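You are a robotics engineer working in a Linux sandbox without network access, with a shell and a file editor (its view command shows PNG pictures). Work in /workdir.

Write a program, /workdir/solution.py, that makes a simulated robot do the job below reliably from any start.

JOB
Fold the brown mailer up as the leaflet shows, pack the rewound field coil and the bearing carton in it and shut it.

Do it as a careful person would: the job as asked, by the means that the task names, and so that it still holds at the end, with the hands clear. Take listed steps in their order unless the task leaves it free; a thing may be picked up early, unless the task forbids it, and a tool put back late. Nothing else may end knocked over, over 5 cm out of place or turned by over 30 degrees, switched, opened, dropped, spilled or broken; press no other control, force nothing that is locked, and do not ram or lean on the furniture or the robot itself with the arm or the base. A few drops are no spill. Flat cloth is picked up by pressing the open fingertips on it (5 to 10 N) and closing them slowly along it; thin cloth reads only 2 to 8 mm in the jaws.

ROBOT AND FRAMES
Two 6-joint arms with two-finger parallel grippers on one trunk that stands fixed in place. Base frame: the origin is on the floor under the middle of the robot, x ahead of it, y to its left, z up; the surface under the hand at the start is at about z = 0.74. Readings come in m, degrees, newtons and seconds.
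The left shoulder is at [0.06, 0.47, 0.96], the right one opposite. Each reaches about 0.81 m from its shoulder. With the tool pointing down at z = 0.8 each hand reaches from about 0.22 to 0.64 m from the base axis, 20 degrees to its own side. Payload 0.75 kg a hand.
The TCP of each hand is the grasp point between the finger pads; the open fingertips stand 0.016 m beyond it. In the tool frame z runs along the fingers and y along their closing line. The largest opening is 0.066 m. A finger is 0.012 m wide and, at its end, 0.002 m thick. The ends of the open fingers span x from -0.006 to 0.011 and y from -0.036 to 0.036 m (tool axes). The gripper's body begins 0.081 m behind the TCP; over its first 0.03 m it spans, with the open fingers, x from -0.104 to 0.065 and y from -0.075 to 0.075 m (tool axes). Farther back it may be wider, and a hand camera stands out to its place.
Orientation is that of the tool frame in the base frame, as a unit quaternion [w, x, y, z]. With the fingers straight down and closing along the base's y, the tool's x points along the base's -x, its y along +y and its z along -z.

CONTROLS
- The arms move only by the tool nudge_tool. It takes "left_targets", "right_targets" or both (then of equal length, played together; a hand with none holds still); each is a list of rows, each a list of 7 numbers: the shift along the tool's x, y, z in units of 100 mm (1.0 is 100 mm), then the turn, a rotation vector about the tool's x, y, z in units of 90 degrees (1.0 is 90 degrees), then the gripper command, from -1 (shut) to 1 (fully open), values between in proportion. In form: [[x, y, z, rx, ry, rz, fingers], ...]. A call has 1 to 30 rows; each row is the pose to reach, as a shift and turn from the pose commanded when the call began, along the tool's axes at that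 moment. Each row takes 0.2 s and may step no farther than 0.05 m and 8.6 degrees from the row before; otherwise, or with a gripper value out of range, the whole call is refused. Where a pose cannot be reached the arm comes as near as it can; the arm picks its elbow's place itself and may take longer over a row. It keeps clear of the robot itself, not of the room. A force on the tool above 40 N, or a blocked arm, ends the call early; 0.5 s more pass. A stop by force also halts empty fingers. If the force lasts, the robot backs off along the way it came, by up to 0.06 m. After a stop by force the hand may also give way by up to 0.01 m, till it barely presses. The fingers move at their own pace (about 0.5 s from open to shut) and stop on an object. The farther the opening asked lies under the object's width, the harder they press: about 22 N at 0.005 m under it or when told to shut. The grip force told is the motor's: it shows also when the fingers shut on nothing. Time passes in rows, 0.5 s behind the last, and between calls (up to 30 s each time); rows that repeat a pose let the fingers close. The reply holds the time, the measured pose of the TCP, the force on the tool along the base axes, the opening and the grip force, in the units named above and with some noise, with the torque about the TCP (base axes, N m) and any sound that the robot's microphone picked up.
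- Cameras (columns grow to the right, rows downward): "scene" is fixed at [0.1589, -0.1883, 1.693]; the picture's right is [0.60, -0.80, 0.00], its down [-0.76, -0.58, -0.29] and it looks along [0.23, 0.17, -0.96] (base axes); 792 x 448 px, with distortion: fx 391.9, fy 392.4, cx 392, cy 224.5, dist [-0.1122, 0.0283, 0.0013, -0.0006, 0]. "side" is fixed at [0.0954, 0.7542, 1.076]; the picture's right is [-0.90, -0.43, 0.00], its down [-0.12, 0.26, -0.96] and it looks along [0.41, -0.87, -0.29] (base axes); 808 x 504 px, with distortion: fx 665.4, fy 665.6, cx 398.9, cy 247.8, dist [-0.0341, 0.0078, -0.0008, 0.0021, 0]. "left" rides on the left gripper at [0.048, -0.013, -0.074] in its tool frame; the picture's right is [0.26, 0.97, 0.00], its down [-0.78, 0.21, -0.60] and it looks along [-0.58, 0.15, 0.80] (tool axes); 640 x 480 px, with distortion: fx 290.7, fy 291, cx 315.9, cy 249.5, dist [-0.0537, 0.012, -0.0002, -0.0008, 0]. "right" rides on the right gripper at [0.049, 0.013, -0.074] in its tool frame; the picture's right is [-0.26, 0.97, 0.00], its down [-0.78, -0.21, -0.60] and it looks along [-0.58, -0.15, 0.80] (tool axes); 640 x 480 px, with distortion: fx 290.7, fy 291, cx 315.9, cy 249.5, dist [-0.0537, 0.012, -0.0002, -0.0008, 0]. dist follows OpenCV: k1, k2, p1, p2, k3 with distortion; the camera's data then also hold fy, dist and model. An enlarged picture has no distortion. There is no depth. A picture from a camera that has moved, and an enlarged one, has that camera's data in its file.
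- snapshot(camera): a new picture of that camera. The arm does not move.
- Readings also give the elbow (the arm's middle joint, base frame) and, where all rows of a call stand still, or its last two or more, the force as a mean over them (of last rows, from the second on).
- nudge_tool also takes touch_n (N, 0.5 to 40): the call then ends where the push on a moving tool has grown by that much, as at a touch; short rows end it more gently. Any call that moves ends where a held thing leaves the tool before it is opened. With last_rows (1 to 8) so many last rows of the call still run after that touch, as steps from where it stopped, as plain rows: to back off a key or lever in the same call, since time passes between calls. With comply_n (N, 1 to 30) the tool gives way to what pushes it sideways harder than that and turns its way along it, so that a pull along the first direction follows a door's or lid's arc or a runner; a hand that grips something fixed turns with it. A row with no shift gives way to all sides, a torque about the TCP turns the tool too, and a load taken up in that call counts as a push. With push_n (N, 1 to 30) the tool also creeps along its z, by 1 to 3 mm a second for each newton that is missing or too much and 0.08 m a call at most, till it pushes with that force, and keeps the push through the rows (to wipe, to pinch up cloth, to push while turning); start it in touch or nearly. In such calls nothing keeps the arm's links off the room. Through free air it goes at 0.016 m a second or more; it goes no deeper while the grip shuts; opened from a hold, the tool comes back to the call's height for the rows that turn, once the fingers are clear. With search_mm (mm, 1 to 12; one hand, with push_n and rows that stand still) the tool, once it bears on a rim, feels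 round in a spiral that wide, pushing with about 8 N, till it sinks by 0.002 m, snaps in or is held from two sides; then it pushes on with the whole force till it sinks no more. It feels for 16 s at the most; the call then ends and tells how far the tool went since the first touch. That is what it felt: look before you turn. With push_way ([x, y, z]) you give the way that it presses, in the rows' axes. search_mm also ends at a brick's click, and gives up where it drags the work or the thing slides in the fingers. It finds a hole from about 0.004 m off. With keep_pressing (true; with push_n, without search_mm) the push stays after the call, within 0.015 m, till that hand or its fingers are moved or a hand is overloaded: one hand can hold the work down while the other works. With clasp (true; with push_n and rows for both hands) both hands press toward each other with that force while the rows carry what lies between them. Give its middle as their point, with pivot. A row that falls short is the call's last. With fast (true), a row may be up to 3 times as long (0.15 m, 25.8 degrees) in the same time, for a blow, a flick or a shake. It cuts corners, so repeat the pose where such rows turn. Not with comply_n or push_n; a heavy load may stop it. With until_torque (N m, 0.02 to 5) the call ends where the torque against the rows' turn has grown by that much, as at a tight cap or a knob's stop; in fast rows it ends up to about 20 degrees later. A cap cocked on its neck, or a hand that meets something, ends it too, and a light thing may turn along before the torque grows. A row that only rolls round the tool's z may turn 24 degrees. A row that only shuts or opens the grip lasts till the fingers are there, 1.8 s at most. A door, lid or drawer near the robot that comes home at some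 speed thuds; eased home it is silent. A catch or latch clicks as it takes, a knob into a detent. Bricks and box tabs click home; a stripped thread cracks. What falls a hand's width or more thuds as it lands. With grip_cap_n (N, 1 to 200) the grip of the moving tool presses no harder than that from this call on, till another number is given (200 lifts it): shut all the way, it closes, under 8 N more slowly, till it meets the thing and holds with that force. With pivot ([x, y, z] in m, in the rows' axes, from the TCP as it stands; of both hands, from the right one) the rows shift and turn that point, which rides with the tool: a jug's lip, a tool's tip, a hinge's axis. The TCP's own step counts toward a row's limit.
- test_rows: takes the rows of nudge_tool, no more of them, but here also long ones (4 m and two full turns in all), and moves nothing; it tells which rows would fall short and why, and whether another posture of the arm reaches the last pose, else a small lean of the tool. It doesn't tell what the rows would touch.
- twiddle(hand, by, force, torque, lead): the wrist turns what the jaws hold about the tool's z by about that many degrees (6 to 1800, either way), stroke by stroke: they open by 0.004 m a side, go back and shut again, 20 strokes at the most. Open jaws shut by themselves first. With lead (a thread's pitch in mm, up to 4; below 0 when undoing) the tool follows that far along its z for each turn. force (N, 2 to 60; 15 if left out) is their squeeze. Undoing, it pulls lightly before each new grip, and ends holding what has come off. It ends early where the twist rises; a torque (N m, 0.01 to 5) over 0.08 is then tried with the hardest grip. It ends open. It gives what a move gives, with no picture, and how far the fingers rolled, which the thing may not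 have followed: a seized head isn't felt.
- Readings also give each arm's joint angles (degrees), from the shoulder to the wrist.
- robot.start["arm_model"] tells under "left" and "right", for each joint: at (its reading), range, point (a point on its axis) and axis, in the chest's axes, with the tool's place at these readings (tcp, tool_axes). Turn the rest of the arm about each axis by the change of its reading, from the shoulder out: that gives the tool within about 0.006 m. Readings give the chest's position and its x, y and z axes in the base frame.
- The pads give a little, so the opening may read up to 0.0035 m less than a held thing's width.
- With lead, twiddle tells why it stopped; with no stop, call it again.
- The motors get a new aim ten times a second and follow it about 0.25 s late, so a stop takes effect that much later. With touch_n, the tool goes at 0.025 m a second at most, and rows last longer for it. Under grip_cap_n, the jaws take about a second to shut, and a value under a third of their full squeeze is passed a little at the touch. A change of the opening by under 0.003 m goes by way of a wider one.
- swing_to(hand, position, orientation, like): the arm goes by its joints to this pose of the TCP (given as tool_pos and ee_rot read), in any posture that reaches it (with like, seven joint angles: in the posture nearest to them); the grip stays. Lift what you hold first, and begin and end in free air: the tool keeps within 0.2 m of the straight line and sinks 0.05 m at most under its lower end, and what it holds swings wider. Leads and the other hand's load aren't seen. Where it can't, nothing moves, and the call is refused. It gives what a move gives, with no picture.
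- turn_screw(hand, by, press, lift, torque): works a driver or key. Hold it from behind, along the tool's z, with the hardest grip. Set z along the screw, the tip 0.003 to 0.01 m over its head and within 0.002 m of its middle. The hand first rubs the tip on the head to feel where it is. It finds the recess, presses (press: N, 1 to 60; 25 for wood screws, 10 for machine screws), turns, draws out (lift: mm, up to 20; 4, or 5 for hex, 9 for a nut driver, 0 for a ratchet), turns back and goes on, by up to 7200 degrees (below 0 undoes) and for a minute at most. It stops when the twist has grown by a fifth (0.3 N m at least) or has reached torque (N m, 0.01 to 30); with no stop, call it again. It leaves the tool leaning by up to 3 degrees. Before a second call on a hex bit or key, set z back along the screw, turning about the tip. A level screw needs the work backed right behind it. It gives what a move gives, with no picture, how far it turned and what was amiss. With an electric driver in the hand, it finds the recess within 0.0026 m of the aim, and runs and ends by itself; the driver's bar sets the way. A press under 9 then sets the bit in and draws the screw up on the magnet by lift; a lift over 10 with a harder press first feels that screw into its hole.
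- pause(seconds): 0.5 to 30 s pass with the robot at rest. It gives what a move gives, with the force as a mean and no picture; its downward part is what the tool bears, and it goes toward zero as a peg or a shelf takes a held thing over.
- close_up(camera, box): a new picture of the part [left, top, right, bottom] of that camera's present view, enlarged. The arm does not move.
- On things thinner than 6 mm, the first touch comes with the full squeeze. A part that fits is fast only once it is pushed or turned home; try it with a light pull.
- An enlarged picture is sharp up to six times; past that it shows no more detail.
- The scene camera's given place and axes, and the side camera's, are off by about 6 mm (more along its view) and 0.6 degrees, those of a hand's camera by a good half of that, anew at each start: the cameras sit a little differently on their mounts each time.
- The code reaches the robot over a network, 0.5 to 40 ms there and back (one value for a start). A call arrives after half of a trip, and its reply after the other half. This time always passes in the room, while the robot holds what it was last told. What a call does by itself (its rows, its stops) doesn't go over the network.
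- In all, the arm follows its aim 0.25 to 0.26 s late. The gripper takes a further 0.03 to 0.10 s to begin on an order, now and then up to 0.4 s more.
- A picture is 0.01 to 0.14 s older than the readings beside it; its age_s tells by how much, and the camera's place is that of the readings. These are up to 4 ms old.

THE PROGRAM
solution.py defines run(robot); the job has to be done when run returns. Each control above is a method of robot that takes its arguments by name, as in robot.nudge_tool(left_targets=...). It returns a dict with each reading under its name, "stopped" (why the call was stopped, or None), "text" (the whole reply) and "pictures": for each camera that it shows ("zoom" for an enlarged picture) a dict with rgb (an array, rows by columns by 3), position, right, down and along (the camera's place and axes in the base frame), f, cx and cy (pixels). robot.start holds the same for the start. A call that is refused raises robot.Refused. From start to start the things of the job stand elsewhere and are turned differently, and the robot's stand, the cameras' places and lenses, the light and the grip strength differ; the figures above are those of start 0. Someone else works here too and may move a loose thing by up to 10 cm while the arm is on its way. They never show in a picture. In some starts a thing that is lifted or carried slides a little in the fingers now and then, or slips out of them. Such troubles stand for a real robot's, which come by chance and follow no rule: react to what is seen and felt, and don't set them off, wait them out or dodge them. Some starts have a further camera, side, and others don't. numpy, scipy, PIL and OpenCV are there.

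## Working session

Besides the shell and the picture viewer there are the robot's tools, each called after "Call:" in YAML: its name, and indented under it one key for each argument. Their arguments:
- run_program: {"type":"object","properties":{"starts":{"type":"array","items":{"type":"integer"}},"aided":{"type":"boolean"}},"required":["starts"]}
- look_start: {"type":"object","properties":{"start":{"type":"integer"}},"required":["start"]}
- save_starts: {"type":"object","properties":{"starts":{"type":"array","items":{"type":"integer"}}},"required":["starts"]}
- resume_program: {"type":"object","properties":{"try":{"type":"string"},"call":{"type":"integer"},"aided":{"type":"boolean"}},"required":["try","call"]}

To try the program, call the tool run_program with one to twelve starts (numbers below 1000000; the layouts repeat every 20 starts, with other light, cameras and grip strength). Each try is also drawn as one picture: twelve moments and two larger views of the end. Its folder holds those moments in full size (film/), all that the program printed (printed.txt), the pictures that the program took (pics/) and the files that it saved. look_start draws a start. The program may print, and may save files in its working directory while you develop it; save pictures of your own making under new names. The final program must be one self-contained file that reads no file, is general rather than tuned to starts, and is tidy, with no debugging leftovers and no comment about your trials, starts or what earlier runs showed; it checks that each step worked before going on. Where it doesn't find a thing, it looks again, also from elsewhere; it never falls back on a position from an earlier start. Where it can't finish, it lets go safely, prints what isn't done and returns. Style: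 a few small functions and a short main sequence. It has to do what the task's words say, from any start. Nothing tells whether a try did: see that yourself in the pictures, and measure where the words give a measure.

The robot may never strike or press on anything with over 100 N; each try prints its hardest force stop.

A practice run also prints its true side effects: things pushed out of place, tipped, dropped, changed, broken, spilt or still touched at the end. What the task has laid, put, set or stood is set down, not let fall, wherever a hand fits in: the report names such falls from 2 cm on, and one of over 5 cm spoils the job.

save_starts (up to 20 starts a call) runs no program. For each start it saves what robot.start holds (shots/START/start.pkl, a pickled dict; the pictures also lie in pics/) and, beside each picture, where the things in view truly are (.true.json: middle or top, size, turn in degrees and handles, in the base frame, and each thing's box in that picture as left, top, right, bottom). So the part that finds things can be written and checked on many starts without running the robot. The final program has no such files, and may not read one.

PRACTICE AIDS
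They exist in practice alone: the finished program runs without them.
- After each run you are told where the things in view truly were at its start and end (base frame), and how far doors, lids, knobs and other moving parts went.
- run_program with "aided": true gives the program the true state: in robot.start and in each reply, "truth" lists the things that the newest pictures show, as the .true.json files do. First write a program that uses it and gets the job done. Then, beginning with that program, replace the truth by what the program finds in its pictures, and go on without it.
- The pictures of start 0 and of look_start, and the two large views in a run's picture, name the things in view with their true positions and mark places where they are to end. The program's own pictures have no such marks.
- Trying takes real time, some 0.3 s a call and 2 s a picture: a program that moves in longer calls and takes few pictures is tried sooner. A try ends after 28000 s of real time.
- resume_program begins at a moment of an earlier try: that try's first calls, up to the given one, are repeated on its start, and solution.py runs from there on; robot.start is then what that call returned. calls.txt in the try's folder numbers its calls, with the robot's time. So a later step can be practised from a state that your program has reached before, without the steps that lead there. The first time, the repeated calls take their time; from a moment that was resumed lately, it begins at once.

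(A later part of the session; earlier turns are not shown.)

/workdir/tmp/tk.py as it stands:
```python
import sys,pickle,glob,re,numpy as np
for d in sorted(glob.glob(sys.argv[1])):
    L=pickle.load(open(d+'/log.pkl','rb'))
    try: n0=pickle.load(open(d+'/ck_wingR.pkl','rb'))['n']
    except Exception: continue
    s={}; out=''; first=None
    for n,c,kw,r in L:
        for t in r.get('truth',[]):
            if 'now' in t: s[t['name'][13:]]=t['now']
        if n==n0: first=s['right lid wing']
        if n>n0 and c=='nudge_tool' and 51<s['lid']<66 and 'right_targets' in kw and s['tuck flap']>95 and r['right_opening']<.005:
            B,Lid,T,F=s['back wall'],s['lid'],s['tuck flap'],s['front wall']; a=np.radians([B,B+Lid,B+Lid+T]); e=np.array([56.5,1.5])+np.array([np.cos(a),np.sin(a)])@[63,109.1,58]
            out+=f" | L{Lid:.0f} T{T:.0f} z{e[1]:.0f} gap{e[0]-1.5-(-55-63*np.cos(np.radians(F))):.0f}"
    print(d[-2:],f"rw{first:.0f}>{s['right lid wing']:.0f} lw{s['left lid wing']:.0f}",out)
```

Call:
run_program:
  starts: [14660,19141,20265,21388,22509,23633,24756,25879]
  aided: true

```text
start 14660: the program ran to its end; ended at 1041 s after 571 calls; force stops 0; side effects: none; picture: runs/057_start14660/film.png
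truly, at the start (base frame, m): brown mailer middle [0.349, 0.038, 0.741], turned -70.0 degrees; rewound field coil middle [0.471, -0.202, 0.748], turned -18.0 degrees; brown mailer inside top [0.353, 0.039, 0.743], turned -70.0 degrees; bearing carton middle [0.356, -0.248, 0.748], turned -115.0 degrees; brown mailer left outer wall middle [0.306, 0.155, 0.741], turned to -0.0 degrees (shut 90.0, open 0.0); brown mailer right front ear middle [0.308, -0.1, 0.741], turned to -0.0 degrees (shut 90.0, open 0.0); brown mailer left back ear middle [0.391, 0.176, 0.741], turned to 0.0 degrees (shut 90.0, open 0.0); brown mailer back wall middle [0.432, 0.068, 0.741], turned to -0.0 degrees (shut 90.0, open 0.0); brown mailer left wall top middle [0.294, 0.188, 0.741], turned to 0.0 degrees (shut 90.0, open 0.0); brown mailer left front ear middle [0.228, 0.115, 0.741], turned to -0.0 degrees (shut 90.0, open 0.0); brown mailer right wall top middle [0.405, -0.112, 0.741], turned to 0.0 degrees (shut 90.0, open 0.0); brown mailer right inner wall middle [0.417, -0.144, 0.741], turned to 0.0 degrees (shut 90.0, open 0.0); brown mailer front wall middle [0.267, 0.007, 0.741], turned to 0.0 degrees (shut 90.0, open 0.0); brown mailer right outer wall middle [0.393, -0.08, 0.741], turned to -0.0 degrees (shut 90.0, open 0.0); brown mailer left inner wall middle [0.282, 0.22, 0.741], turned to 0.0 degrees (shut 90.0, open 0.0); brown mailer left lid wing middle [0.477, 0.197, 0.741], turned to 0.0 degrees (shut 90.0, open 0.0)
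truly, at the end (base frame, m): brown mailer middle [0.346, 0.042, 0.741], turned -86.0 degrees; rewound field coil middle [0.356, 0.079, 0.751], turned 1.0 degrees; brown mailer inside top [0.35, 0.042, 0.743], turned -86.0 degrees; bearing carton middle [0.359, 0.013, 0.751], turned -176.0 degrees; yellow pilot lamp middle [0.37, 0.351, 0.763], turned -90.0 degrees; red link plug middle [0.31, 0.349, 0.762], turned -90.0 degrees; brown mailer left wall top middle [0.339, 0.131, 0.805], turned to 81.5 degrees (shut 90.0, open 0.0); brown mailer left outer wall middle [0.339, 0.135, 0.773], turned to 89.6 degrees (shut 90.0, open 0.0); brown mailer left back ear middle [0.37, 0.134, 0.771], turned to 89.5 degrees (shut 90.0, open 0.0); brown mailer left inner wall middle [0.339, 0.128, 0.775], turned to 97.8 degrees (shut 90.0, open 0.0); brown mailer left lid wing middle [0.341, 0.122, 0.779], turned to 92.6 degrees (shut 90.0, open 0.0); red pilot lamp middle [0.37, 0.395, 0.763], turned -90.0 degrees; blue link plug middle [0.31, 0.395, 0.762], turned -90.0 degrees; brown mailer left front ear middle [0.304, 0.129, 0.774], turned to 89.7 degrees (shut 90.0, open 0.0); lamp block middle [0.34, 0.395, 0.747], turned -90.0 degrees; brown mailer right wall top middle [0.353, -0.048, 0.805], turned to 80.5 degrees (shut 90.0, open 0.0)
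truly, parts that move: brown mailer left outer wall turns from 90 (shut) to 0 (open) degrees: -0 at the start, -0.1 to 90.9 on the way, 89.6 at the end; brown mailer right front ear turns from 90 (shut) to 0 (open) degrees: -0 at the start, -25 to 149.4 on the way, 89.6 at the end; brown mailer left back ear turns from 90 (shut) to 0 (open) degrees: 0 at the start, -28 to 150 on the way, 89.5 at the end; brown mailer back wall turns from 90 (shut) to 0 (open) degrees: -0 at the start, -0 to 134.9 on the way, 91.2 at the end; brown mailer left wall top turns from 90 (shut) to 0 (open) degrees: 0 at the start, -0.5 to 98.6 on the way, 81.5 at the end; brown mailer left front ear turns from 90 (shut) to 0 (open) degrees: -0 at the start, -25 to 149.9 on the way, 89.7 at the end; brown mailer right wall top turns from 90 (shut) to 0 (open) degrees: 0 at the start, 0 to 90.1 on the way, 80.5 at the end; brown mailer right inner wall turns from 90 (shut) to 0 (open) degrees: 0 at the start, 0 to 111.2 on the way, 98.7 at the end
cal True
last done: lid moves: warm front front front front front back back back earsL earsL earsR sideL sideL sideR sideR coil carton crease wingL wingR lid

start 19141: the program ran to its end; ended at 1014 s after 573 calls; force stops 0; side effects: none; picture: runs/057_start19141/film.png
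truly, at the start (base frame, m): brown mailer middle [0.311, 0.044, 0.741], turned -75.0 degrees; rewound field coil middle [0.356, -0.258, 0.748], turned 170.0 degrees; brown mailer inside top [0.315, 0.045, 0.743], turned -75.0 degrees; bearing carton middle [0.528, -0.261, 0.748], turned -93.0 degrees; brown mailer right inner wall middle [0.361, -0.143, 0.741], turned to 0.0 degrees (shut 90.0, open 0.0); brown mailer right wall top middle [0.352, -0.11, 0.741], turned to 0.0 degrees (shut 90.0, open 0.0); brown mailer front wall middle [0.226, 0.022, 0.741], turned to 0.0 degrees (shut 90.0, open 0.0); brown mailer right outer wall middle [0.343, -0.076, 0.741], turned to -0.0 degrees (shut 90.0, open 0.0); brown mailer left outer wall middle [0.279, 0.165, 0.741], turned to -0.0 degrees (shut 90.0, open 0.0); brown mailer left front ear middle [0.197, 0.133, 0.741], turned to -0.0 degrees (shut 90.0, open 0.0); brown mailer right back ear middle [0.424, -0.044, 0.741], turned to 0.0 degrees (shut 90.0, open 0.0); brown mailer back wall middle [0.396, 0.067, 0.741], turned to -0.0 degrees (shut 90.0, open 0.0); brown mailer left wall top middle [0.27, 0.199, 0.741], turned to 0.0 degrees (shut 90.0, open 0.0); brown mailer left back ear middle [0.365, 0.178, 0.741], turned to 0.0 degrees (shut 90.0, open 0.0); brown mailer right front ear middle [0.257, -0.089, 0.741], turned to -0.0 degrees (shut 90.0, open 0.0); brown mailer left inner wall middle [0.261, 0.232, 0.741], turned to 0.0 degrees (shut 90.0, open 0.0)
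truly, at the end (base frame, m): brown mailer middle [0.345, 0.038, 0.741], turned -85.0 degrees; rewound field coil middle [0.347, 0.075, 0.751], turned 6.0 degrees; brown mailer inside top [0.349, 0.039, 0.743], turned -85.0 degrees; bearing carton middle [0.357, 0.012, 0.751], turned -84.0 degrees; yellow pilot lamp middle [0.37, 0.351, 0.763], turned -90.0 degrees; red link plug middle [0.31, 0.349, 0.762], turned -90.0 degrees; brown mailer left wall top middle [0.337, 0.128, 0.805], turned to 82.0 degrees (shut 90.0, open 0.0); red pilot lamp middle [0.37, 0.395, 0.763], turned -90.0 degrees; blue link plug middle [0.31, 0.395, 0.762], turned -90.0 degrees; brown mailer left outer wall middle [0.337, 0.131, 0.773], turned to 89.6 degrees (shut 90.0, open 0.0); brown mailer left back ear middle [0.368, 0.131, 0.771], turned to 89.5 degrees (shut 90.0, open 0.0); brown mailer left inner wall middle [0.337, 0.124, 0.774], turned to 97.3 degrees (shut 90.0, open 0.0); brown mailer left lid wing middle [0.339, 0.12, 0.779], turned to 89.6 degrees (shut 90.0, open 0.0); lamp block middle [0.34, 0.395, 0.747], turned -90.0 degrees; brown mailer left front ear middle [0.302, 0.125, 0.774], turned to 89.5 degrees (shut 90.0, open 0.0); brown mailer right wall top middle [0.353, -0.052, 0.805], turned to 85.6 degrees (shut 90.0, open 0.0)
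truly, parts that move: brown mailer right inner wall turns from 90 (shut) to 0 (open) degrees: 0 at the start, 0 to 109 on the way, 93.7 at the end; brown mailer right wall top turns from 90 (shut) to 0 (open) degrees: 0 at the start, 0 to 99.5 on the way, 85.6 at the end; brown mailer front wall turns from 90 (shut) to 0 (open) degrees: 0 at the start, 0 to 145.4 on the way, 83.5 at the end; brown mailer right outer wall turns from 90 (shut) to 0 (open) degrees: -0 at the start, -0 to 90.4 on the way, 89.6 at the end; brown mailer left outer wall turns from 90 (shut) to 0 (open) degrees: -0 at the start, -0 to 90.8 on the way, 89.6 at the end; brown mailer left front ear turns from 90 (shut) to 0 (open) degrees: -0 at the start, -24.9 to 148.5 on the way, 89.5 at the end; brown mailer right back ear turns from 90 (shut) to 0 (open) degrees: 0 at the start, -27.8 to 150.5 on the way, 89.5 at the end; brown mailer back wall turns from 90 (shut) to 0 (open) degrees: -0 at the start, -0.1 to 148.1 on the way, 90.9 at the end
cal True
last done: lid moves: warm front front front front front front back back back earsL earsL earsR sideL sideL sideR sideR coil carton crease wingL wingR lid

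start 20265: the program ran to its end; ended at 1021 s after 563 calls; force stops 0; side effects: none; picture: runs/057_start20265/film.png
truly, at the start (base frame, m): brown mailer middle [0.261, 0.075, 0.741], turned -74.0 degrees; rewound field coil middle [0.477, -0.209, 0.748], turned -117.0 degrees; brown mailer inside top [0.265, 0.076, 0.743], turned -74.0 degrees; bearing carton middle [0.218, -0.255, 0.748], turned 61.0 degrees; brown mailer back wall middle [0.346, 0.099, 0.741], turned to -0.0 degrees (shut 90.0, open 0.0); brown mailer lid middle [0.429, 0.122, 0.741], turned to -0.0 degrees (shut 90.0, open 0.0); brown mailer right back ear middle [0.375, -0.012, 0.741], turned to 0.0 degrees (shut 90.0, open 0.0); brown mailer left back ear middle [0.313, 0.209, 0.741], turned to 0.0 degrees (shut 90.0, open 0.0); brown mailer right lid wing middle [0.458, 0.021, 0.741], turned to 0.0 degrees (shut 90.0, open 0.0); brown mailer right outer wall middle [0.295, -0.045, 0.741], turned to -0.0 degrees (shut 90.0, open 0.0); brown mailer left lid wing middle [0.401, 0.224, 0.741], turned to 0.0 degrees (shut 90.0, open 0.0); brown mailer left outer wall middle [0.227, 0.195, 0.741], turned to -0.0 degrees (shut 90.0, open 0.0); brown mailer right wall top middle [0.304, -0.079, 0.741], turned to 0.0 degrees (shut 90.0, open 0.0); brown mailer front wall middle [0.176, 0.051, 0.741], turned to 0.0 degrees (shut 90.0, open 0.0); brown mailer tuck flap middle [0.508, 0.144, 0.741], turned to -0.0 degrees (shut 90.0, open 0.0); brown mailer left wall top middle [0.218, 0.229, 0.741], turned to 0.0 degrees (shut 90.0, open 0.0)
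truly, at the end (base frame, m): brown mailer middle [0.359, 0.037, 0.741], turned -89.0 degrees; rewound field coil middle [0.369, 0.072, 0.751], turned -179.0 degrees; brown mailer inside top [0.363, 0.037, 0.743], turned -89.0 degrees; bearing carton middle [0.365, 0.009, 0.751], turned -88.0 degrees; yellow pilot lamp middle [0.32, 0.351, 0.763], turned -90.0 degrees; brown mailer left wall top middle [0.358, 0.128, 0.805], turned to 80.8 degrees (shut 90.0, open 0.0); red link plug middle [0.26, 0.349, 0.762], turned -90.0 degrees; brown mailer left outer wall middle [0.358, 0.131, 0.773], turned to 89.6 degrees (shut 90.0, open 0.0); red pilot lamp middle [0.32, 0.395, 0.763], turned -90.0 degrees; brown mailer left inner wall middle [0.358, 0.124, 0.775], turned to 98.5 degrees (shut 90.0, open 0.0); brown mailer left front ear middle [0.323, 0.127, 0.774], turned to 89.5 degrees (shut 90.0, open 0.0); brown mailer left lid wing middle [0.359, 0.118, 0.779], turned to 92.7 degrees (shut 90.0, open 0.0); brown mailer left back ear middle [0.389, 0.128, 0.771], turned to 89.5 degrees (shut 90.0, open 0.0); brown mailer right wall top middle [0.361, -0.053, 0.805], turned to 84.9 degrees (shut 90.0, open 0.0); lamp block middle [0.29, 0.395, 0.747], turned -90.0 degrees; blue link plug middle [0.26, 0.395, 0.762], turned -90.0 degrees
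truly, parts that move: brown mailer back wall turns from 90 (shut) to 0 (open) degrees: -0 at the start, -0 to 134.6 on the way, 91.2 at the end; brown mailer lid turns from 90 (shut) to 0 (open) degrees: -0 at the start, -2.4 to 91.2 on the way, 91.2 at the end; brown mailer right back ear turns from 90 (shut) to 0 (open) degrees: 0 at the start, -28.3 to 147.1 on the way, 89.5 at the end; brown mailer left back ear turns from 90 (shut) to 0 (open) degrees: 0 at the start, -28.3 to 148.6 on the way, 89.5 at the end; brown mailer right lid wing turns from 90 (shut) to 0 (open) degrees: 0 at the start, 0 to 172 on the way, 97 at the end; brown mailer right outer wall turns from 90 (shut) to 0 (open) degrees: -0 at the start, -0 to 90.4 on the way, 89.6 at the end; brown mailer left lid wing turns from 90 (shut) to 0 (open) degrees: 0 at the start, 0 to 172 on the way, 92.7 at the end; brown mailer left outer wall turns from 90 (shut) to 0 (open) degrees: -0 at the start, -0 to 90.5 on the way, 89.6 at the end
cal True
STOP 82 front row 1 (left hand): th ded pose i []
last done: lid moves: warm front front front front front back back back earsL earsL earsR sideL sideL sideR sideR coil carton crease wingL wingR lid

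start 21388: the program ran to its end; ended at 1009 s after 552 calls; force stops 0; side effects: none; picture: runs/057_start21388/film.png
truly, at the start (base frame, m): brown mailer middle [0.327, -0.017, 0.741], turned -86.0 degrees; rewound field coil middle [0.544, -0.228, 0.748], turned -84.0 degrees; brown mailer inside top [0.331, -0.016, 0.743], turned -86.0 degrees; bearing carton middle [0.383, -0.321, 0.748], turned 1.0 degrees; brown mailer back wall middle [0.415, -0.011, 0.741], turned to -0.0 degrees (shut 90.0, open 0.0); brown mailer left outer wall middle [0.318, 0.108, 0.741], turned to -0.0 degrees (shut 90.0, open 0.0); brown mailer left back ear middle [0.405, 0.104, 0.741], turned to 0.0 degrees (shut 90.0, open 0.0); brown mailer left wall top middle [0.316, 0.143, 0.741], turned to 0.0 degrees (shut 90.0, open 0.0); brown mailer front wall middle [0.239, -0.022, 0.741], turned to -0.0 degrees (shut 90.0, open 0.0); brown mailer left front ear middle [0.232, 0.092, 0.741], turned to -0.0 degrees (shut 90.0, open 0.0); brown mailer left inner wall middle [0.314, 0.177, 0.741], turned to 0.0 degrees (shut 90.0, open 0.0); brown mailer lid middle [0.501, -0.005, 0.741], turned to -0.0 degrees (shut 90.0, open 0.0); brown mailer left lid wing middle [0.494, 0.1, 0.741], turned to 0.0 degrees (shut 90.0, open 0.0); brown mailer right back ear middle [0.421, -0.125, 0.741], turned to 0.0 degrees (shut 90.0, open 0.0); brown mailer right outer wall middle [0.335, -0.141, 0.741], turned to -0.0 degrees (shut 90.0, open 0.0); brown mailer right front ear middle [0.248, -0.137, 0.741], turned to -0.0 degrees (shut 90.0, open 0.0)
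truly, at the end (base frame, m): brown mailer middle [0.352, 0.043, 0.741], turned -86.0 degrees; rewound field coil middle [0.358, 0.076, 0.751], turned 3.0 degrees; brown mailer inside top [0.356, 0.043, 0.743], turned -86.0 degrees; bearing carton middle [0.362, 0.015, 0.751], turned -87.0 degrees; red link plug middle [0.36, 0.299, 0.762], turned -90.0 degrees; blue link plug middle [0.36, 0.345, 0.762], turned -90.0 degrees; yellow pilot lamp middle [0.42, 0.301, 0.763], turned -90.0 degrees; brown mailer left wall top middle [0.345, 0.133, 0.805], turned to 86.1 degrees (shut 90.0, open 0.0); red pilot lamp middle [0.42, 0.345, 0.763], turned -90.0 degrees; lamp block middle [0.39, 0.345, 0.747], turned -90.0 degrees; yellow link plug middle [0.36, 0.391, 0.762], turned -90.0 degrees; brown mailer left outer wall middle [0.345, 0.136, 0.773], turned to 89.6 degrees (shut 90.0, open 0.0); brown mailer left back ear middle [0.376, 0.135, 0.771], turned to 89.5 degrees (shut 90.0, open 0.0); brown mailer left inner wall middle [0.346, 0.129, 0.774], turned to 93.2 degrees (shut 90.0, open 0.0); brown mailer left lid wing middle [0.347, 0.124, 0.779], turned to 91.0 degrees (shut 90.0, open 0.0); brown mailer left front ear middle [0.311, 0.13, 0.774], turned to 89.6 degrees (shut 90.0, open 0.0)
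truly, parts that move: brown mailer back wall turns from 90 (shut) to 0 (open) degrees: -0 at the start, -0.1 to 106.6 on the way, 91.2 at the end; brown mailer left outer wall turns from 90 (shut) to 0 (open) degrees: -0 at the start, -0 to 90.4 on the way, 89.6 at the end; brown mailer left back ear turns from 90 (shut) to 0 (open) degrees: 0 at the start, -37.7 to 151.5 on the way, 89.5 at the end; brown mailer left wall top turns from 90 (shut) to 0 (open) degrees: 0 at the start, -0.5 to 98 on the way, 86.1 at the end; brown mailer front wall turns from 90 (shut) to 0 (open) degrees: -0 at the start, -0 to 145.3 on the way, 83.6 at the end; brown mailer left front ear turns from 90 (shut) to 0 (open) degrees: -0 at the start, -24.6 to 151.1 on the way, 89.6 at the end; brown mailer left inner wall turns from 90 (shut) to 0 (open) degrees: 0 at the start, 0 to 110.9 on the way, 93.2 at the end; brown mailer lid turns from 90 (shut) to 0 (open) degrees: -0 at the start, -2.9 to 91.2 on the way, 91.2 at the end
cal True
last done: lid moves: warm front front front front back back back earsL earsL earsR sideL sideL sideR sideR coil carton crease wingL wingR lid

start 22509: the program ran to its end; ended at 1026 s after 571 calls; force stops 0; side effects: none; picture: runs/057_start22509/film.png
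truly, at the start (base frame, m): brown mailer middle [0.359, 0.019, 0.741], turned -63.0 degrees; rewound field coil middle [0.416, -0.328, 0.748], turned -153.0 degrees; brown mailer inside top [0.363, 0.021, 0.743], turned -63.0 degrees; bearing carton middle [0.573, -0.227, 0.748], turned -112.0 degrees; brown mailer right inner wall middle [0.448, -0.154, 0.741], turned to 0.0 degrees (shut 90.0, open 0.0); brown mailer right wall top middle [0.432, -0.123, 0.741], turned to 0.0 degrees (shut 90.0, open 0.0); brown mailer right front ear middle [0.335, -0.123, 0.741], turned to -0.0 degrees (shut 90.0, open 0.0); brown mailer right outer wall middle [0.417, -0.092, 0.741], turned to -0.0 degrees (shut 90.0, open 0.0); brown mailer left outer wall middle [0.302, 0.13, 0.741], turned to -0.0 degrees (shut 90.0, open 0.0); brown mailer left back ear middle [0.384, 0.161, 0.741], turned to 0.0 degrees (shut 90.0, open 0.0); brown mailer left wall top middle [0.286, 0.161, 0.741], turned to 0.0 degrees (shut 90.0, open 0.0); brown mailer back wall middle [0.438, 0.059, 0.741], turned to -0.0 degrees (shut 90.0, open 0.0); brown mailer left front ear middle [0.23, 0.082, 0.741], turned to -0.0 degrees (shut 90.0, open 0.0); brown mailer left inner wall middle [0.271, 0.192, 0.741], turned to 0.0 degrees (shut 90.0, open 0.0); brown mailer front wall middle [0.281, -0.021, 0.741], turned to 0.0 degrees (shut 90.0, open 0.0); brown mailer right back ear middle [0.489, -0.044, 0.741], turned to 0.0 degrees (shut 90.0, open 0.0)
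truly, at the end (base frame, m): brown mailer middle [0.355, 0.025, 0.741], turned -87.0 degrees; rewound field coil middle [0.358, 0.06, 0.751], turned 2.0 degrees; brown mailer inside top [0.359, 0.026, 0.743], turned -87.0 degrees; bearing carton middle [0.363, -0.003, 0.751], turned -87.0 degrees; red link plug middle [0.36, 0.299, 0.762], turned -90.0 degrees; yellow pilot lamp middle [0.42, 0.301, 0.763], turned -90.0 degrees; blue link plug middle [0.36, 0.345, 0.762], turned -90.0 degrees; red pilot lamp middle [0.42, 0.345, 0.763], turned -90.0 degrees; lamp block middle [0.39, 0.345, 0.747], turned -90.0 degrees; brown mailer left wall top middle [0.349, 0.115, 0.804], turned to 93.2 degrees (shut 90.0, open 0.0); yellow link plug middle [0.36, 0.391, 0.762], turned -90.0 degrees; green pilot lamp middle [0.42, 0.389, 0.763], turned -90.0 degrees; brown mailer right wall top middle [0.36, -0.065, 0.805], turned to 87.4 degrees (shut 90.0, open 0.0); brown mailer left outer wall middle [0.349, 0.119, 0.773], turned to 89.6 degrees (shut 90.0, open 0.0); brown mailer left back ear middle [0.38, 0.117, 0.771], turned to 89.5 degrees (shut 90.0, open 0.0); brown mailer left inner wall middle [0.35, 0.112, 0.773], turned to 86.1 degrees (shut 90.0, open 0.0)
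truly, parts that move: brown mailer right inner wall turns from 90 (shut) to 0 (open) degrees: 0 at the start, 0 to 111.3 on the way, 92 at the end; brown mailer right wall top turns from 90 (shut) to 0 (open) degrees: 0 at the start, 0 to 99.6 on the way, 87.4 at the end; brown mailer right front ear turns from 90 (shut) to 0 (open) degrees: -0 at the start, -22.1 to 146.9 on the way, 89.5 at the end; brown mailer right outer wall turns from 90 (shut) to 0 (open) degrees: -0 at the start, -0 to 90.4 on the way, 89.6 at the end; brown mailer left outer wall turns from 90 (shut) to 0 (open) degrees: -0 at the start, -0 to 90.7 on the way, 89.6 at the end; brown mailer left back ear turns from 90 (shut) to 0 (open) degrees: 0 at the start, -27.8 to 151.4 on the way, 89.5 at the end; brown mailer left wall top turns from 90 (shut) to 0 (open) degrees: 0 at the start, -0.4 to 98.6 on the way, 93.2 at the end; brown mailer back wall turns from 90 (shut) to 0 (open) degrees: -0 at the start, -0 to 105.2 on the way, 90.7 at the end
cal True
last done: lid moves: warm front front front front front back back back earsL earsL earsR sideL sideL sideR sideR coil carton crease wingL wingR lid

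start 23633: the program ran to its end; ended at 1028 s after 569 calls; force stops 0; side effects: none; picture: runs/057_start23633/film.png
truly, at the start (base frame, m): brown mailer middle [0.286, -0.042, 0.741], turned -57.0 degrees; rewound field coil middle [0.484, -0.219, 0.748], turned 115.0 degrees; brown mailer inside top [0.289, -0.04, 0.743], turned -57.0 degrees; bearing carton middle [0.246, -0.235, 0.748], turned 39.0 degrees; brown mailer right inner wall middle [0.391, -0.205, 0.741], turned to 0.0 degrees (shut 90.0, open 0.0); brown mailer right wall top middle [0.373, -0.176, 0.741], turned to 0.0 degrees (shut 90.0, open 0.0); brown mailer right outer wall middle [0.354, -0.147, 0.741], turned to -0.0 degrees (shut 90.0, open 0.0); brown mailer right front ear middle [0.275, -0.185, 0.741], turned to -0.0 degrees (shut 90.0, open 0.0); brown mailer left back ear middle [0.296, 0.102, 0.741], turned to 0.0 degrees (shut 90.0, open 0.0); brown mailer back wall middle [0.36, 0.006, 0.741], turned to -0.0 degrees (shut 90.0, open 0.0); brown mailer left outer wall middle [0.218, 0.063, 0.741], turned to -0.0 degrees (shut 90.0, open 0.0); brown mailer left wall top middle [0.199, 0.093, 0.741], turned to 0.0 degrees (shut 90.0, open 0.0); brown mailer left lid wing middle [0.376, 0.141, 0.741], turned to 0.0 degrees (shut 90.0, open 0.0); brown mailer left inner wall middle [0.181, 0.121, 0.741], turned to 0.0 degrees (shut 90.0, open 0.0); brown mailer right back ear middle [0.421, -0.091, 0.741], turned to 0.0 degrees (shut 90.0, open 0.0); brown mailer left front ear middle [0.151, 0.008, 0.741], turned to -0.0 degrees (shut 90.0, open 0.0)
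truly, at the end (base frame, m): brown mailer middle [0.356, 0.045, 0.741], turned -84.0 degrees; rewound field coil middle [0.361, 0.081, 0.751], turned 7.0 degrees; brown mailer inside top [0.36, 0.046, 0.743], turned -84.0 degrees; bearing carton middle [0.365, 0.019, 0.751], turned -173.0 degrees; yellow pilot lamp middle [0.32, 0.351, 0.763], turned -90.0 degrees; brown mailer left wall top middle [0.347, 0.135, 0.805], turned to 87.3 degrees (shut 90.0, open 0.0); red link plug middle [0.26, 0.349, 0.762], turned -90.0 degrees; brown mailer left outer wall middle [0.346, 0.138, 0.773], turned to 89.6 degrees (shut 90.0, open 0.0); red pilot lamp middle [0.32, 0.395, 0.763], turned -90.0 degrees; brown mailer left back ear middle [0.377, 0.138, 0.771], turned to 89.5 degrees (shut 90.0, open 0.0); brown mailer left inner wall middle [0.347, 0.131, 0.774], turned to 92.0 degrees (shut 90.0, open 0.0); brown mailer left lid wing middle [0.349, 0.126, 0.779], turned to 92.4 degrees (shut 90.0, open 0.0); brown mailer left front ear middle [0.312, 0.131, 0.774], turned to 89.5 degrees (shut 90.0, open 0.0); blue link plug middle [0.26, 0.395, 0.762], turned -90.0 degrees; lamp block middle [0.29, 0.395, 0.747], turned -90.0 degrees; brown mailer right wall top middle [0.365, -0.045, 0.805], turned to 81.7 degrees (shut 90.0, open 0.0)
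truly, parts that move: brown mailer right inner wall turns from 90 (shut) to 0 (open) degrees: 0 at the start, 0 to 110.4 on the way, 97.5 at the end; brown mailer right wall top turns from 90 (shut) to 0 (open) degrees: 0 at the start, 0 to 93.2 on the way, 81.7 at the end; brown mailer right outer wall turns from 90 (shut) to 0 (open) degrees: -0 at the start, -0 to 90.4 on the way, 89.6 at the end; brown mailer right front ear turns from 90 (shut) to 0 (open) degrees: -0 at the start, -24.5 to 150 on the way, 89.5 at the end; brown mailer left back ear turns from 90 (shut) to 0 (open) degrees: 0 at the start, -28.6 to 149 on the way, 89.5 at the end; brown mailer back wall turns from 90 (shut) to 0 (open) degrees: -0 at the start, -0 to 142.1 on the way, 91.2 at the end; brown mailer left outer wall turns from 90 (shut) to 0 (open) degrees: -0 at the start, -0 to 90.8 on the way, 89.6 at the end; brown mailer left wall top turns from 90 (shut) to 0 (open) degrees: 0 at the start, -0.4 to 99.6 on the way, 87.3 at the end
cal True
STOP 94 front row 1 (left hand): th ded pose i []
last done: lid moves: warm front front front front front front back back back earsL earsL earsR sideL sideL sideR sideR coil carton crease wingL wingR lid

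start 24756: the program ran to its end; ended at 1052 s after 588 calls; force stops 1, the hardest at 40 N; side effects: none; picture: runs/057_start24756/film.png
truly, at the start (base frame, m): brown mailer middle [0.361, 0.065, 0.741], turned -76.0 degrees; rewound field coil middle [0.349, -0.248, 0.748], turned -16.0 degrees; brown mailer inside top [0.365, 0.066, 0.743], turned -76.0 degrees; bearing carton middle [0.624, -0.226, 0.748], turned 38.0 degrees; brown mailer front wall middle [0.276, 0.043, 0.741], turned to 0.0 degrees (shut 90.0, open 0.0); brown mailer left front ear middle [0.249, 0.155, 0.741], turned to -0.0 degrees (shut 90.0, open 0.0); brown mailer left outer wall middle [0.33, 0.186, 0.741], turned to -0.0 degrees (shut 90.0, open 0.0); brown mailer left wall top middle [0.321, 0.22, 0.741], turned to 0.0 degrees (shut 90.0, open 0.0); brown mailer left inner wall middle [0.313, 0.253, 0.741], turned to 0.0 degrees (shut 90.0, open 0.0); brown mailer right front ear middle [0.306, -0.068, 0.741], turned to -0.0 degrees (shut 90.0, open 0.0); brown mailer back wall middle [0.447, 0.087, 0.741], turned to -0.0 degrees (shut 90.0, open 0.0); brown mailer left back ear middle [0.416, 0.198, 0.741], turned to 0.0 degrees (shut 90.0, open 0.0); brown mailer right outer wall middle [0.393, -0.056, 0.741], turned to -0.0 degrees (shut 90.0, open 0.0); brown mailer right wall top middle [0.401, -0.09, 0.741], turned to 0.0 degrees (shut 90.0, open 0.0); red link plug middle [0.31, 0.349, 0.762], turned -90.0 degrees; brown mailer right back ear middle [0.474, -0.025, 0.741], turned to 0.0 degrees (shut 90.0, open 0.0)
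truly, at the end (base frame, m): brown mailer middle [0.347, 0.04, 0.741], turned -86.0 degrees; rewound field coil middle [0.35, 0.075, 0.751], turned -174.0 degrees; brown mailer inside top [0.351, 0.04, 0.743], turned -86.0 degrees; bearing carton middle [0.353, 0.012, 0.751], turned 4.0 degrees; yellow pilot lamp middle [0.37, 0.351, 0.763], turned -90.0 degrees; red link plug middle [0.31, 0.349, 0.762], turned -90.0 degrees; brown mailer left wall top middle [0.34, 0.129, 0.805], turned to 80.9 degrees (shut 90.0, open 0.0); brown mailer left outer wall middle [0.34, 0.133, 0.773], turned to 89.6 degrees (shut 90.0, open 0.0); red pilot lamp middle [0.37, 0.395, 0.763], turned -90.0 degrees; brown mailer left back ear middle [0.371, 0.132, 0.771], turned to 89.5 degrees (shut 90.0, open 0.0); brown mailer left inner wall middle [0.34, 0.126, 0.775], turned to 98.3 degrees (shut 90.0, open 0.0); blue link plug middle [0.31, 0.395, 0.762], turned -90.0 degrees; brown mailer left lid wing middle [0.342, 0.119, 0.779], turned to 95.4 degrees (shut 90.0, open 0.0); brown mailer left front ear middle [0.305, 0.127, 0.774], turned to 89.5 degrees (shut 90.0, open 0.0); lamp block middle [0.34, 0.395, 0.747], turned -90.0 degrees; brown mailer right wall top middle [0.353, -0.05, 0.805], turned to 87.3 degrees (shut 90.0, open 0.0)
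truly, parts that move: brown mailer front wall turns from 90 (shut) to 0 (open) degrees: 0 at the start, 0 to 145.5 on the way, 83.7 at the end; brown mailer left front ear turns from 90 (shut) to 0 (open) degrees: -0 at the start, -25.1 to 147.9 on the way, 89.5 at the end; brown mailer left outer wall turns from 90 (shut) to 0 (open) degrees: -0 at the start, -0 to 91.3 on the way, 89.6 at the end; brown mailer left wall top turns from 90 (shut) to 0 (open) degrees: 0 at the start, -0.4 to 95.1 on the way, 80.9 at the end; brown mailer left inner wall turns from 90 (shut) to 0 (open) degrees: 0 at the start, 0 to 110.1 on the way, 98.3 at the end; brown mailer right front ear turns from 90 (shut) to 0 (open) degrees: -0 at the start, -25.1 to 148.4 on the way, 89.6 at the end; brown mailer back wall turns from 90 (shut) to 0 (open) degrees: -0 at the start, -0.1 to 146.7 on the way, 91.2 at the end; brown mailer left back ear turns from 90 (shut) to 0 (open) degrees: 0 at the start, -24.4 to 147.7 on the way, 89.5 at the end
cal True
STOP 166 back ght hand): the force  the readin []
STOP 424 carton row 4 (right hand): t nded pose  []
last done: lid moves: warm front front front front back back back earsL earsL earsR sideL sideL sideR sideR coil carton carton crease wingL wingR lid

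start 25879: the program ran to its end; ended at 976 s after 537 calls; force stops 0; side effects: none; picture: runs/057_start25879/film.png
truly, at the start (base frame, m): brown mailer middle [0.312, 0.057, 0.741], turned -112.0 degrees; rewound field coil middle [0.274, -0.252, 0.748], turned -120.0 degrees; brown mailer inside top [0.316, 0.056, 0.743], turned -112.0 degrees; bearing carton middle [0.387, -0.237, 0.748], turned -105.0 degrees; brown mailer back wall middle [0.394, 0.024, 0.741], turned to -0.0 degrees (shut 90.0, open 0.0); brown mailer left back ear middle [0.436, 0.131, 0.741], turned to 0.0 degrees (shut 90.0, open 0.0); brown mailer left outer wall middle [0.359, 0.173, 0.741], turned to -0.0 degrees (shut 90.0, open 0.0); brown mailer front wall middle [0.231, 0.09, 0.741], turned to 0.0 degrees (shut 90.0, open 0.0); brown mailer right back ear middle [0.349, -0.082, 0.741], turned to 0.0 degrees (shut 90.0, open 0.0); brown mailer right outer wall middle [0.265, -0.059, 0.741], turned to -0.0 degrees (shut 90.0, open 0.0); brown mailer lid middle [0.474, -0.009, 0.741], turned to -0.0 degrees (shut 90.0, open 0.0); brown mailer left wall top middle [0.373, 0.205, 0.741], turned to 0.0 degrees (shut 90.0, open 0.0); brown mailer left front ear middle [0.275, 0.196, 0.741], turned to -0.0 degrees (shut 90.0, open 0.0); brown mailer left lid wing middle [0.514, 0.089, 0.741], turned to 0.0 degrees (shut 90.0, open 0.0); brown mailer right front ear middle [0.189, -0.017, 0.741], turned to -0.0 degrees (shut 90.0, open 0.0); brown mailer right wall top middle [0.252, -0.091, 0.741], turned to 0.0 degrees (shut 90.0, open 0.0)
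truly, at the end (base frame, m): brown mailer middle [0.35, 0.036, 0.741], turned -88.0 degrees; rewound field coil middle [0.356, 0.072, 0.751], turned -1.0 degrees; brown mailer inside top [0.354, 0.036, 0.743], turned -88.0 degrees; bearing carton middle [0.359, 0.006, 0.751], turned 179.0 degrees; yellow pilot lamp middle [0.37, 0.351, 0.763], turned -90.0 degrees; red link plug middle [0.31, 0.349, 0.762], turned -90.0 degrees; brown mailer left wall top middle [0.347, 0.126, 0.805], turned to 82.3 degrees (shut 90.0, open 0.0); red pilot lamp middle [0.37, 0.395, 0.763], turned -90.0 degrees; blue link plug middle [0.31, 0.395, 0.762], turned -90.0 degrees; brown mailer left outer wall middle [0.346, 0.129, 0.773], turned to 89.6 degrees (shut 90.0, open 0.0); brown mailer left inner wall middle [0.347, 0.122, 0.774], turned to 97.0 degrees (shut 90.0, open 0.0); brown mailer left back ear middle [0.377, 0.127, 0.771], turned to 89.5 degrees (shut 90.0, open 0.0); brown mailer left lid wing middle [0.348, 0.117, 0.779], turned to 90.7 degrees (shut 90.0, open 0.0); brown mailer left front ear middle [0.311, 0.124, 0.774], turned to 89.8 degrees (shut 90.0, open 0.0); lamp block middle [0.34, 0.395, 0.747], turned -90.0 degrees; brown mailer right wall top middle [0.353, -0.055, 0.805], turned to 80.5 degrees (shut 90.0, open 0.0)
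truly, parts that move: brown mailer back wall turns from 90 (shut) to 0 (open) degrees: -0 at the start, -0 to 134.8 on the way, 91.2 at the end; brown mailer left back ear turns from 90 (shut) to 0 (open) degrees: 0 at the start, -32.8 to 150.1 on the way, 89.5 at the end; brown mailer left outer wall turns from 90 (shut) to 0 (open) degrees: -0 at the start, -0 to 90.8 on the way, 89.6 at the end; brown mailer front wall turns from 90 (shut) to 0 (open) degrees: 0 at the start, 0 to 146.3 on the way, 83.3 at the end; brown mailer right back ear turns from 90 (shut) to 0 (open) degrees: 0 at the start, -32.8 to 147.9 on the way, 89.5 at the end; brown mailer right outer wall turns from 90 (shut) to 0 (open) degrees: -0 at the start, -0 to 90.4 on the way, 89.6 at the end; brown mailer lid turns from 90 (shut) to 0 (open) degrees: -0 at the start, -2.6 to 91.3 on the way, 91.2 at the end; brown mailer left wall top turns from 90 (shut) to 0 (open) degrees: 0 at the start, -0.5 to 98.7 on the way, 82.3 at the end
cal True
last done: lid moves: warm front front front back back back earsL earsL earsR sideL sideL sideR sideR coil carton crease wingL wingR lid
```

```bash
cd /workdir && export OMP_NUM_THREADS=1 OPENBLAS_NUM_THREADS=1 && python3 tmp/tk.py 'runs/057_*' 2>&1 | tail -40; ls runs/057_start24756; wc -l src/*.py
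```

```text
60 rw97>97 lw93  | L55 T106 z70 gap6 | L54 T106 z71 gap6 | L62 T106 z57 gap6 | L63 T106 z54 gap6 | L64 T106 z53 gap6 | L64 T100 z55 gap1
41 rw98>97 lw90  | L57 T101 z68 gap2 | L56 T102 z70 gap2 | L64 T102 z53 gap3 | L65 T102 z52 gap3 | L65 T100 z52 gap1
65 rw97>97 lw93  | L56 T103 z70 gap3 | L55 T103 z71 gap4 | L54 T103 z73 gap4 | L63 T104 z55 gap4 | L64 T103 z54 gap4 | L64 T100 z55 gap1
88 rw98>98 lw91  | L53 T105 z73 gap6 | L62 T105 z57 gap6 | L63 T105 z55 gap6 | L63 T100 z56 gap1
09 rw97>96 lw91  | L56 T102 z69 gap2 | L56 T102 z70 gap2 | L55 T102 z71 gap2 | L63 T103 z55 gap3 | L64 T102 z53 gap3 | L64 T100 z54 gap1
33 rw98>98 lw92  | L56 T104 z69 gap4 | L54 T105 z72 gap4 | L62 T105 z56 gap5 | L64 T105 z54 gap5 | L64 T101 z55 gap1
56 rw98>98 lw95  | L55 T103 z71 gap4 | L54 T104 z73 gap5 | L61 T104 z58 gap5 | L62 T104 z56 gap5 | L63 T104 z55 gap5 | L63 T99 z56 gap1
79 rw97>96 lw91  | L55 T104 z71 gap5 | L53 T105 z74 gap6 | L62 T105 z57 gap6 | L63 T105 z55 gap6 | L63 T105 z55 gap6 | L63 T100 z56 gap1
calls.txt
ck_back.pkl
ck_carton.pkl
ck_coil.pkl
ck_crease.pkl
ck_earsL.pkl
ck_earsR.pkl
ck_front.pkl
ck_lid.pkl
ck_sideL.pkl
ck_sideR.pkl
ck_warm.pkl
ck_wingL.pkl
ck_wingR.pkl
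film
film.png
lines.txt
log.pkl
looks.pkl
pics
printed.txt
solution.py
  340 src/a_arm.py
  129 src/b_box.py
  364 src/c_see.py
  400 src/d_ops.py
  168 src/e_close.py
  109 src/x_main.py
  105 src/y_dev.py
   20 src/z_steps.py
 1635 total
```

```bash
cd /workdir && sed -n 150,180p runs/057_start24756/lines.txt | cut -c1-260
```

```text
197 t354 R3 tip(-16,-26,5.2) e(-1.3,-0.8,0.9) op0.0 | 
198 t355 R1 tip(-16,-26,5.0) e(-1.3,-1.1,0.7) op0.0 | 
199 t361 L30 tip(122,120,128.4) e(14.3,-12.4,10.2) op0.2 | at=(349,37,0,h0,t0)
200 t362 L4 tip(85,168,99.0) e(1.6,0.9,-1.6) op0.2 | 
201 t364 L5 tip(82,122,17.7) e(1.3,-2.6,-2.9) op0.2 | 
202 t366 L7 tip(33,125,25.6) e(-1.4,0.4,-0.7) op0.2 | B=82 lbe=44
203 t368 L7 tip(16,89,39.3) e(-0.2,-0.1,1.8) op0.2 | lbe=98
204 t370 L6 tip(36,58,29.7) e(3.7,0.7,0.3) op0.2 | B=79 lbe=146
205 t380 | B=78 lbe=148
206 t383 L10 tip(22,164,63.4) e(1.8,1.9,-1.2) op0.2 | lbe=88
207 t384 L4 tip(-84,162,119.1) e(0.1,-4.1,0.6) op0.2 | 
208 t386 L5 tip(-82,126,36.3) e(0.5,2.5,-2.3) op0.2 | 
209 t388 L7 tip(-34,126,41.2) e(1.9,0.7,0.9) op0.2 | F=90 lfe=36
210 t390 L7 tip(-17,90,39.5) e(-1.0,0.9,1.9) op0.2 | lfe=96
211 t392 L6 tip(-35,58,30.4) e(-3.1,0.3,1.0) op0.2 | F=77 lfe=147
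212 t402 | lfe=148 at=(348,37,0,h0,t0)
213 t404 L9 tip(-22,163,64.5) e(-1.9,0.7,-1.3) op0.2 | lfe=88
214 t406 R6 tip(-24,-134,103.6) e(0.2,0.9,-0.7) op0.0 | at=(348,36,0,h0,t0)
215 t412 L24 tip(1,232,144.5) e(-0.1,-0.7,0.1) op66.0 R24 tip(3,-271,145.6) e(0.1,1.3,1.2) op66.2 | 
218 t414 L7 tip(-98,141,263.5) e(-0.7,1.4,-1.0) op66.0 R7 tip(-95,-136,266.8) e(0.5,-0.8,2.3) op66.2 | 
221 t416 L8 tip(4,236,145.8) e(2.8,3.1,1.4) op66.0 R8 tip(1,-272,140.8) e(-1.5,0.3,-3.6) op66.2 | 
-- look 221 earsL (348,38,-0) F=77 B=78 lfe=89 lbe=90 lt=4 rfe=-11 rbe=-10 rt=-4 ri=4 m[0.76 0.83] ERR  coil[ 349 -247] rton[ 625 -224]
== earsL 221
222 t421 L14 tip(-16,27,99.6) e(-0.7,1.6,0.3) op0.0 | 
224 t423 L4 tip(-16,25,12.3) e(-1.2,0.5,1.0) op0.0 | 
225 t424 L3 tip(-16,26,4.8) e(-1.3,1.0,0.5) op0.0 | at=(349,36,0,h0,t0)
226 t425 L1 tip(-16,26,4.6) e(-1.3,1.0,0.3) op0.0 | 
227 t431 R30 tip(126,-110,147.7) e(0.6,-1.9,2.2) op0.1 | 
228 t433 R5 tip(86,-168,101.1) e(3.2,-0.7,0.5) op0.1 | 
229 t434 R5 tip(79,-125,20.4) e(-1.1,-1.1,-0.2) op0.1 | 
230 t436 R7 tip(33,-124,23.4) e(-1.4,0.1,-2.9) op0.1 | B=82 rbe=46
```

```bash
cd /workdir && grep -n -E "^(15[0-9]|16[0-9]|17[0-9]|18[0-2]) |^-- look 1[4-8]|^== " runs/057_start24756/lines.txt | cut -c1-260 | head -60; cat runs/057_start24756/printed.txt | head -20
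```

```text
16:== warm 34
75:== front 106
112:150 t266 L7 tip(-85,136,264.9) e(1.8,-0.7,0.4) op65.4 R7 tip(-78,-137,269.2) e(-1.4,1.3,4.7) op66.1 | 
113:153 t268 L8 tip(8,233,145.4) e(0.1,-0.1,1.0) op65.4 R8 tip(27,-270,143.1) e(-0.3,1.9,-1.3) op66.1 | 
114:-- look 153 back (335,45,-1) F=76 B=56 T=-4 lfe=-11 lt=5 rfe=-12 ri=3 m[0.73 0.77] ERR  coil[ 349 -247] rton[ 624 -222]
115:154 t276 L26 tip(-0,180,94.1) e(-0.4,-0.2,-0.6) op65.4 | 
116:156 t277 L4 tip(-0,181,11.1) e(-0.5,0.7,-0.6) op65.4 | 
117:157 t278 L3 tip(-1,181,5.3) e(-1.0,1.2,0.6) op65.3 | lo=0 at=(336,43,1,h-1,t0)
118:158 t279 L1 tip(-1,181,5.2) e(-1.1,1.1,0.6) op65.3 | 
119:159 t285 R30 tip(130,-166,132.8) e(-0.9,-0.8,-0.4) op45.8 | at=(335,43,1,h-1,t0)
120:160 t286 R3 tip(101,-183,125.0) e(-0.6,-0.1,-0.3) op45.8 | 
121:161 t288 R6 tip(98,-74,73.6) e(-0.5,-0.9,-3.3) op45.8 | B=55
122:162 t290 R6 tip(54,-77,81.4) e(-1.0,-2.4,-3.4) op46.3 | B=77
123:163 t292 R5 tip(15,-79,66.8) e(-6.0,-1.5,-2.7) op46.4 | B=106 at=(334,42,1,h-2,t0)
124:164 t293 R5 tip(-10,-83,40.7) e(-10.1,-1.4,-3.2) op46.5 | B=135
125:165 t295 R5 tip(-8,-87,28.1) e(-0.8,-1.6,11.9) op48.7 | B=142 lbe=-8 rbe=-8 at=(334,42,0,h-2,t0)
126:166 t299 | B=147 lbe=-24 rbe=-24 at=(333,42,0,h-2,t0) !stopped (right hand): the force on the tool passed its limit at 40 N (the readings are from after the stop); the commanded pose is now the measured one
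127:167 t303 R18 tip(55,-173,103.5) e(3.1,1.6,4.3) op46.2 | lbe=-9 rbe=-9 at=(332,42,1,h-2,t0)
128:168 t304 L4 tip(2,180,98.2) e(2.9,-0.7,2.6) op65.6 | at=(332,42,0,h-3,t0)
129:169 t311 L30 tip(6,210,131.1) e(3.5,-0.4,3.7) op65.6 R30 tip(19,-276,146.4) e(0.5,0.7,2.0) op65.8 | 
130:170 t313 L8 tip(15,227,148.7) e(2.1,-0.9,4.4) op65.6 R8 tip(19,-276,146.6) e(0.3,0.7,2.2) op65.8 | 
131:173 t315 L7 tip(-84,135,265.4) e(0.8,1.3,0.9) op65.6 R7 tip(-82,-137,269.4) e(-1.4,4.1,4.9) op65.8 | 
132:176 t317 L8 tip(13,228,143.7) e(-0.0,-0.0,-0.7) op65.6 R8 tip(20,-279,141.2) e(1.0,-2.0,-3.2) op65.8 | 
133:-- look 176 back (331,44,-2) F=76 B=84 lfe=-12 lbe=-8 lt=5 rfe=-12 rbe=-10 ri=3 m[0.74 0.79] ERR  coil[ 348 -248] rton[ 625 -222]
134:== back 176
135:177 t325 L26 tip(-98,149,110.4) e(0.1,-1.2,0.8) op49.8 | 
136:179 t327 L7 tip(-72,20,50.5) e(-3.3,2.0,1.0) op49.8 | B=82
137:180 t328 L2 tip(-71,19,49.4) e(-2.3,0.6,-0.2) op49.8 | 
138:181 t329 L2 tip(-70,19,49.7) e(-1.3,0.6,0.1) op2.6 | F=74 at=(331,42,0,h-3,t0)
139:182 t330 L2 tip(-69,18,49.8) e(-1.0,0.5,0.2) op2.6 | F=75
172:== earsL 221
197:== earsR 249
261:== sideL 320
323:== sideR 389
344:== coil 413
385:== carton 461
409:== crease 488
435:== wingL 517
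462:== wingR 547
500:== lid 588
cal True
STOP 166 back ght hand): the force  the readin []
STOP 424 carton row 4 (right hand): t nded pose  []
last done: lid moves: warm front front front front back back back earsL earsL earsR sideL sideL sideR sideR coil carton carton crease wingL wingR lid
```

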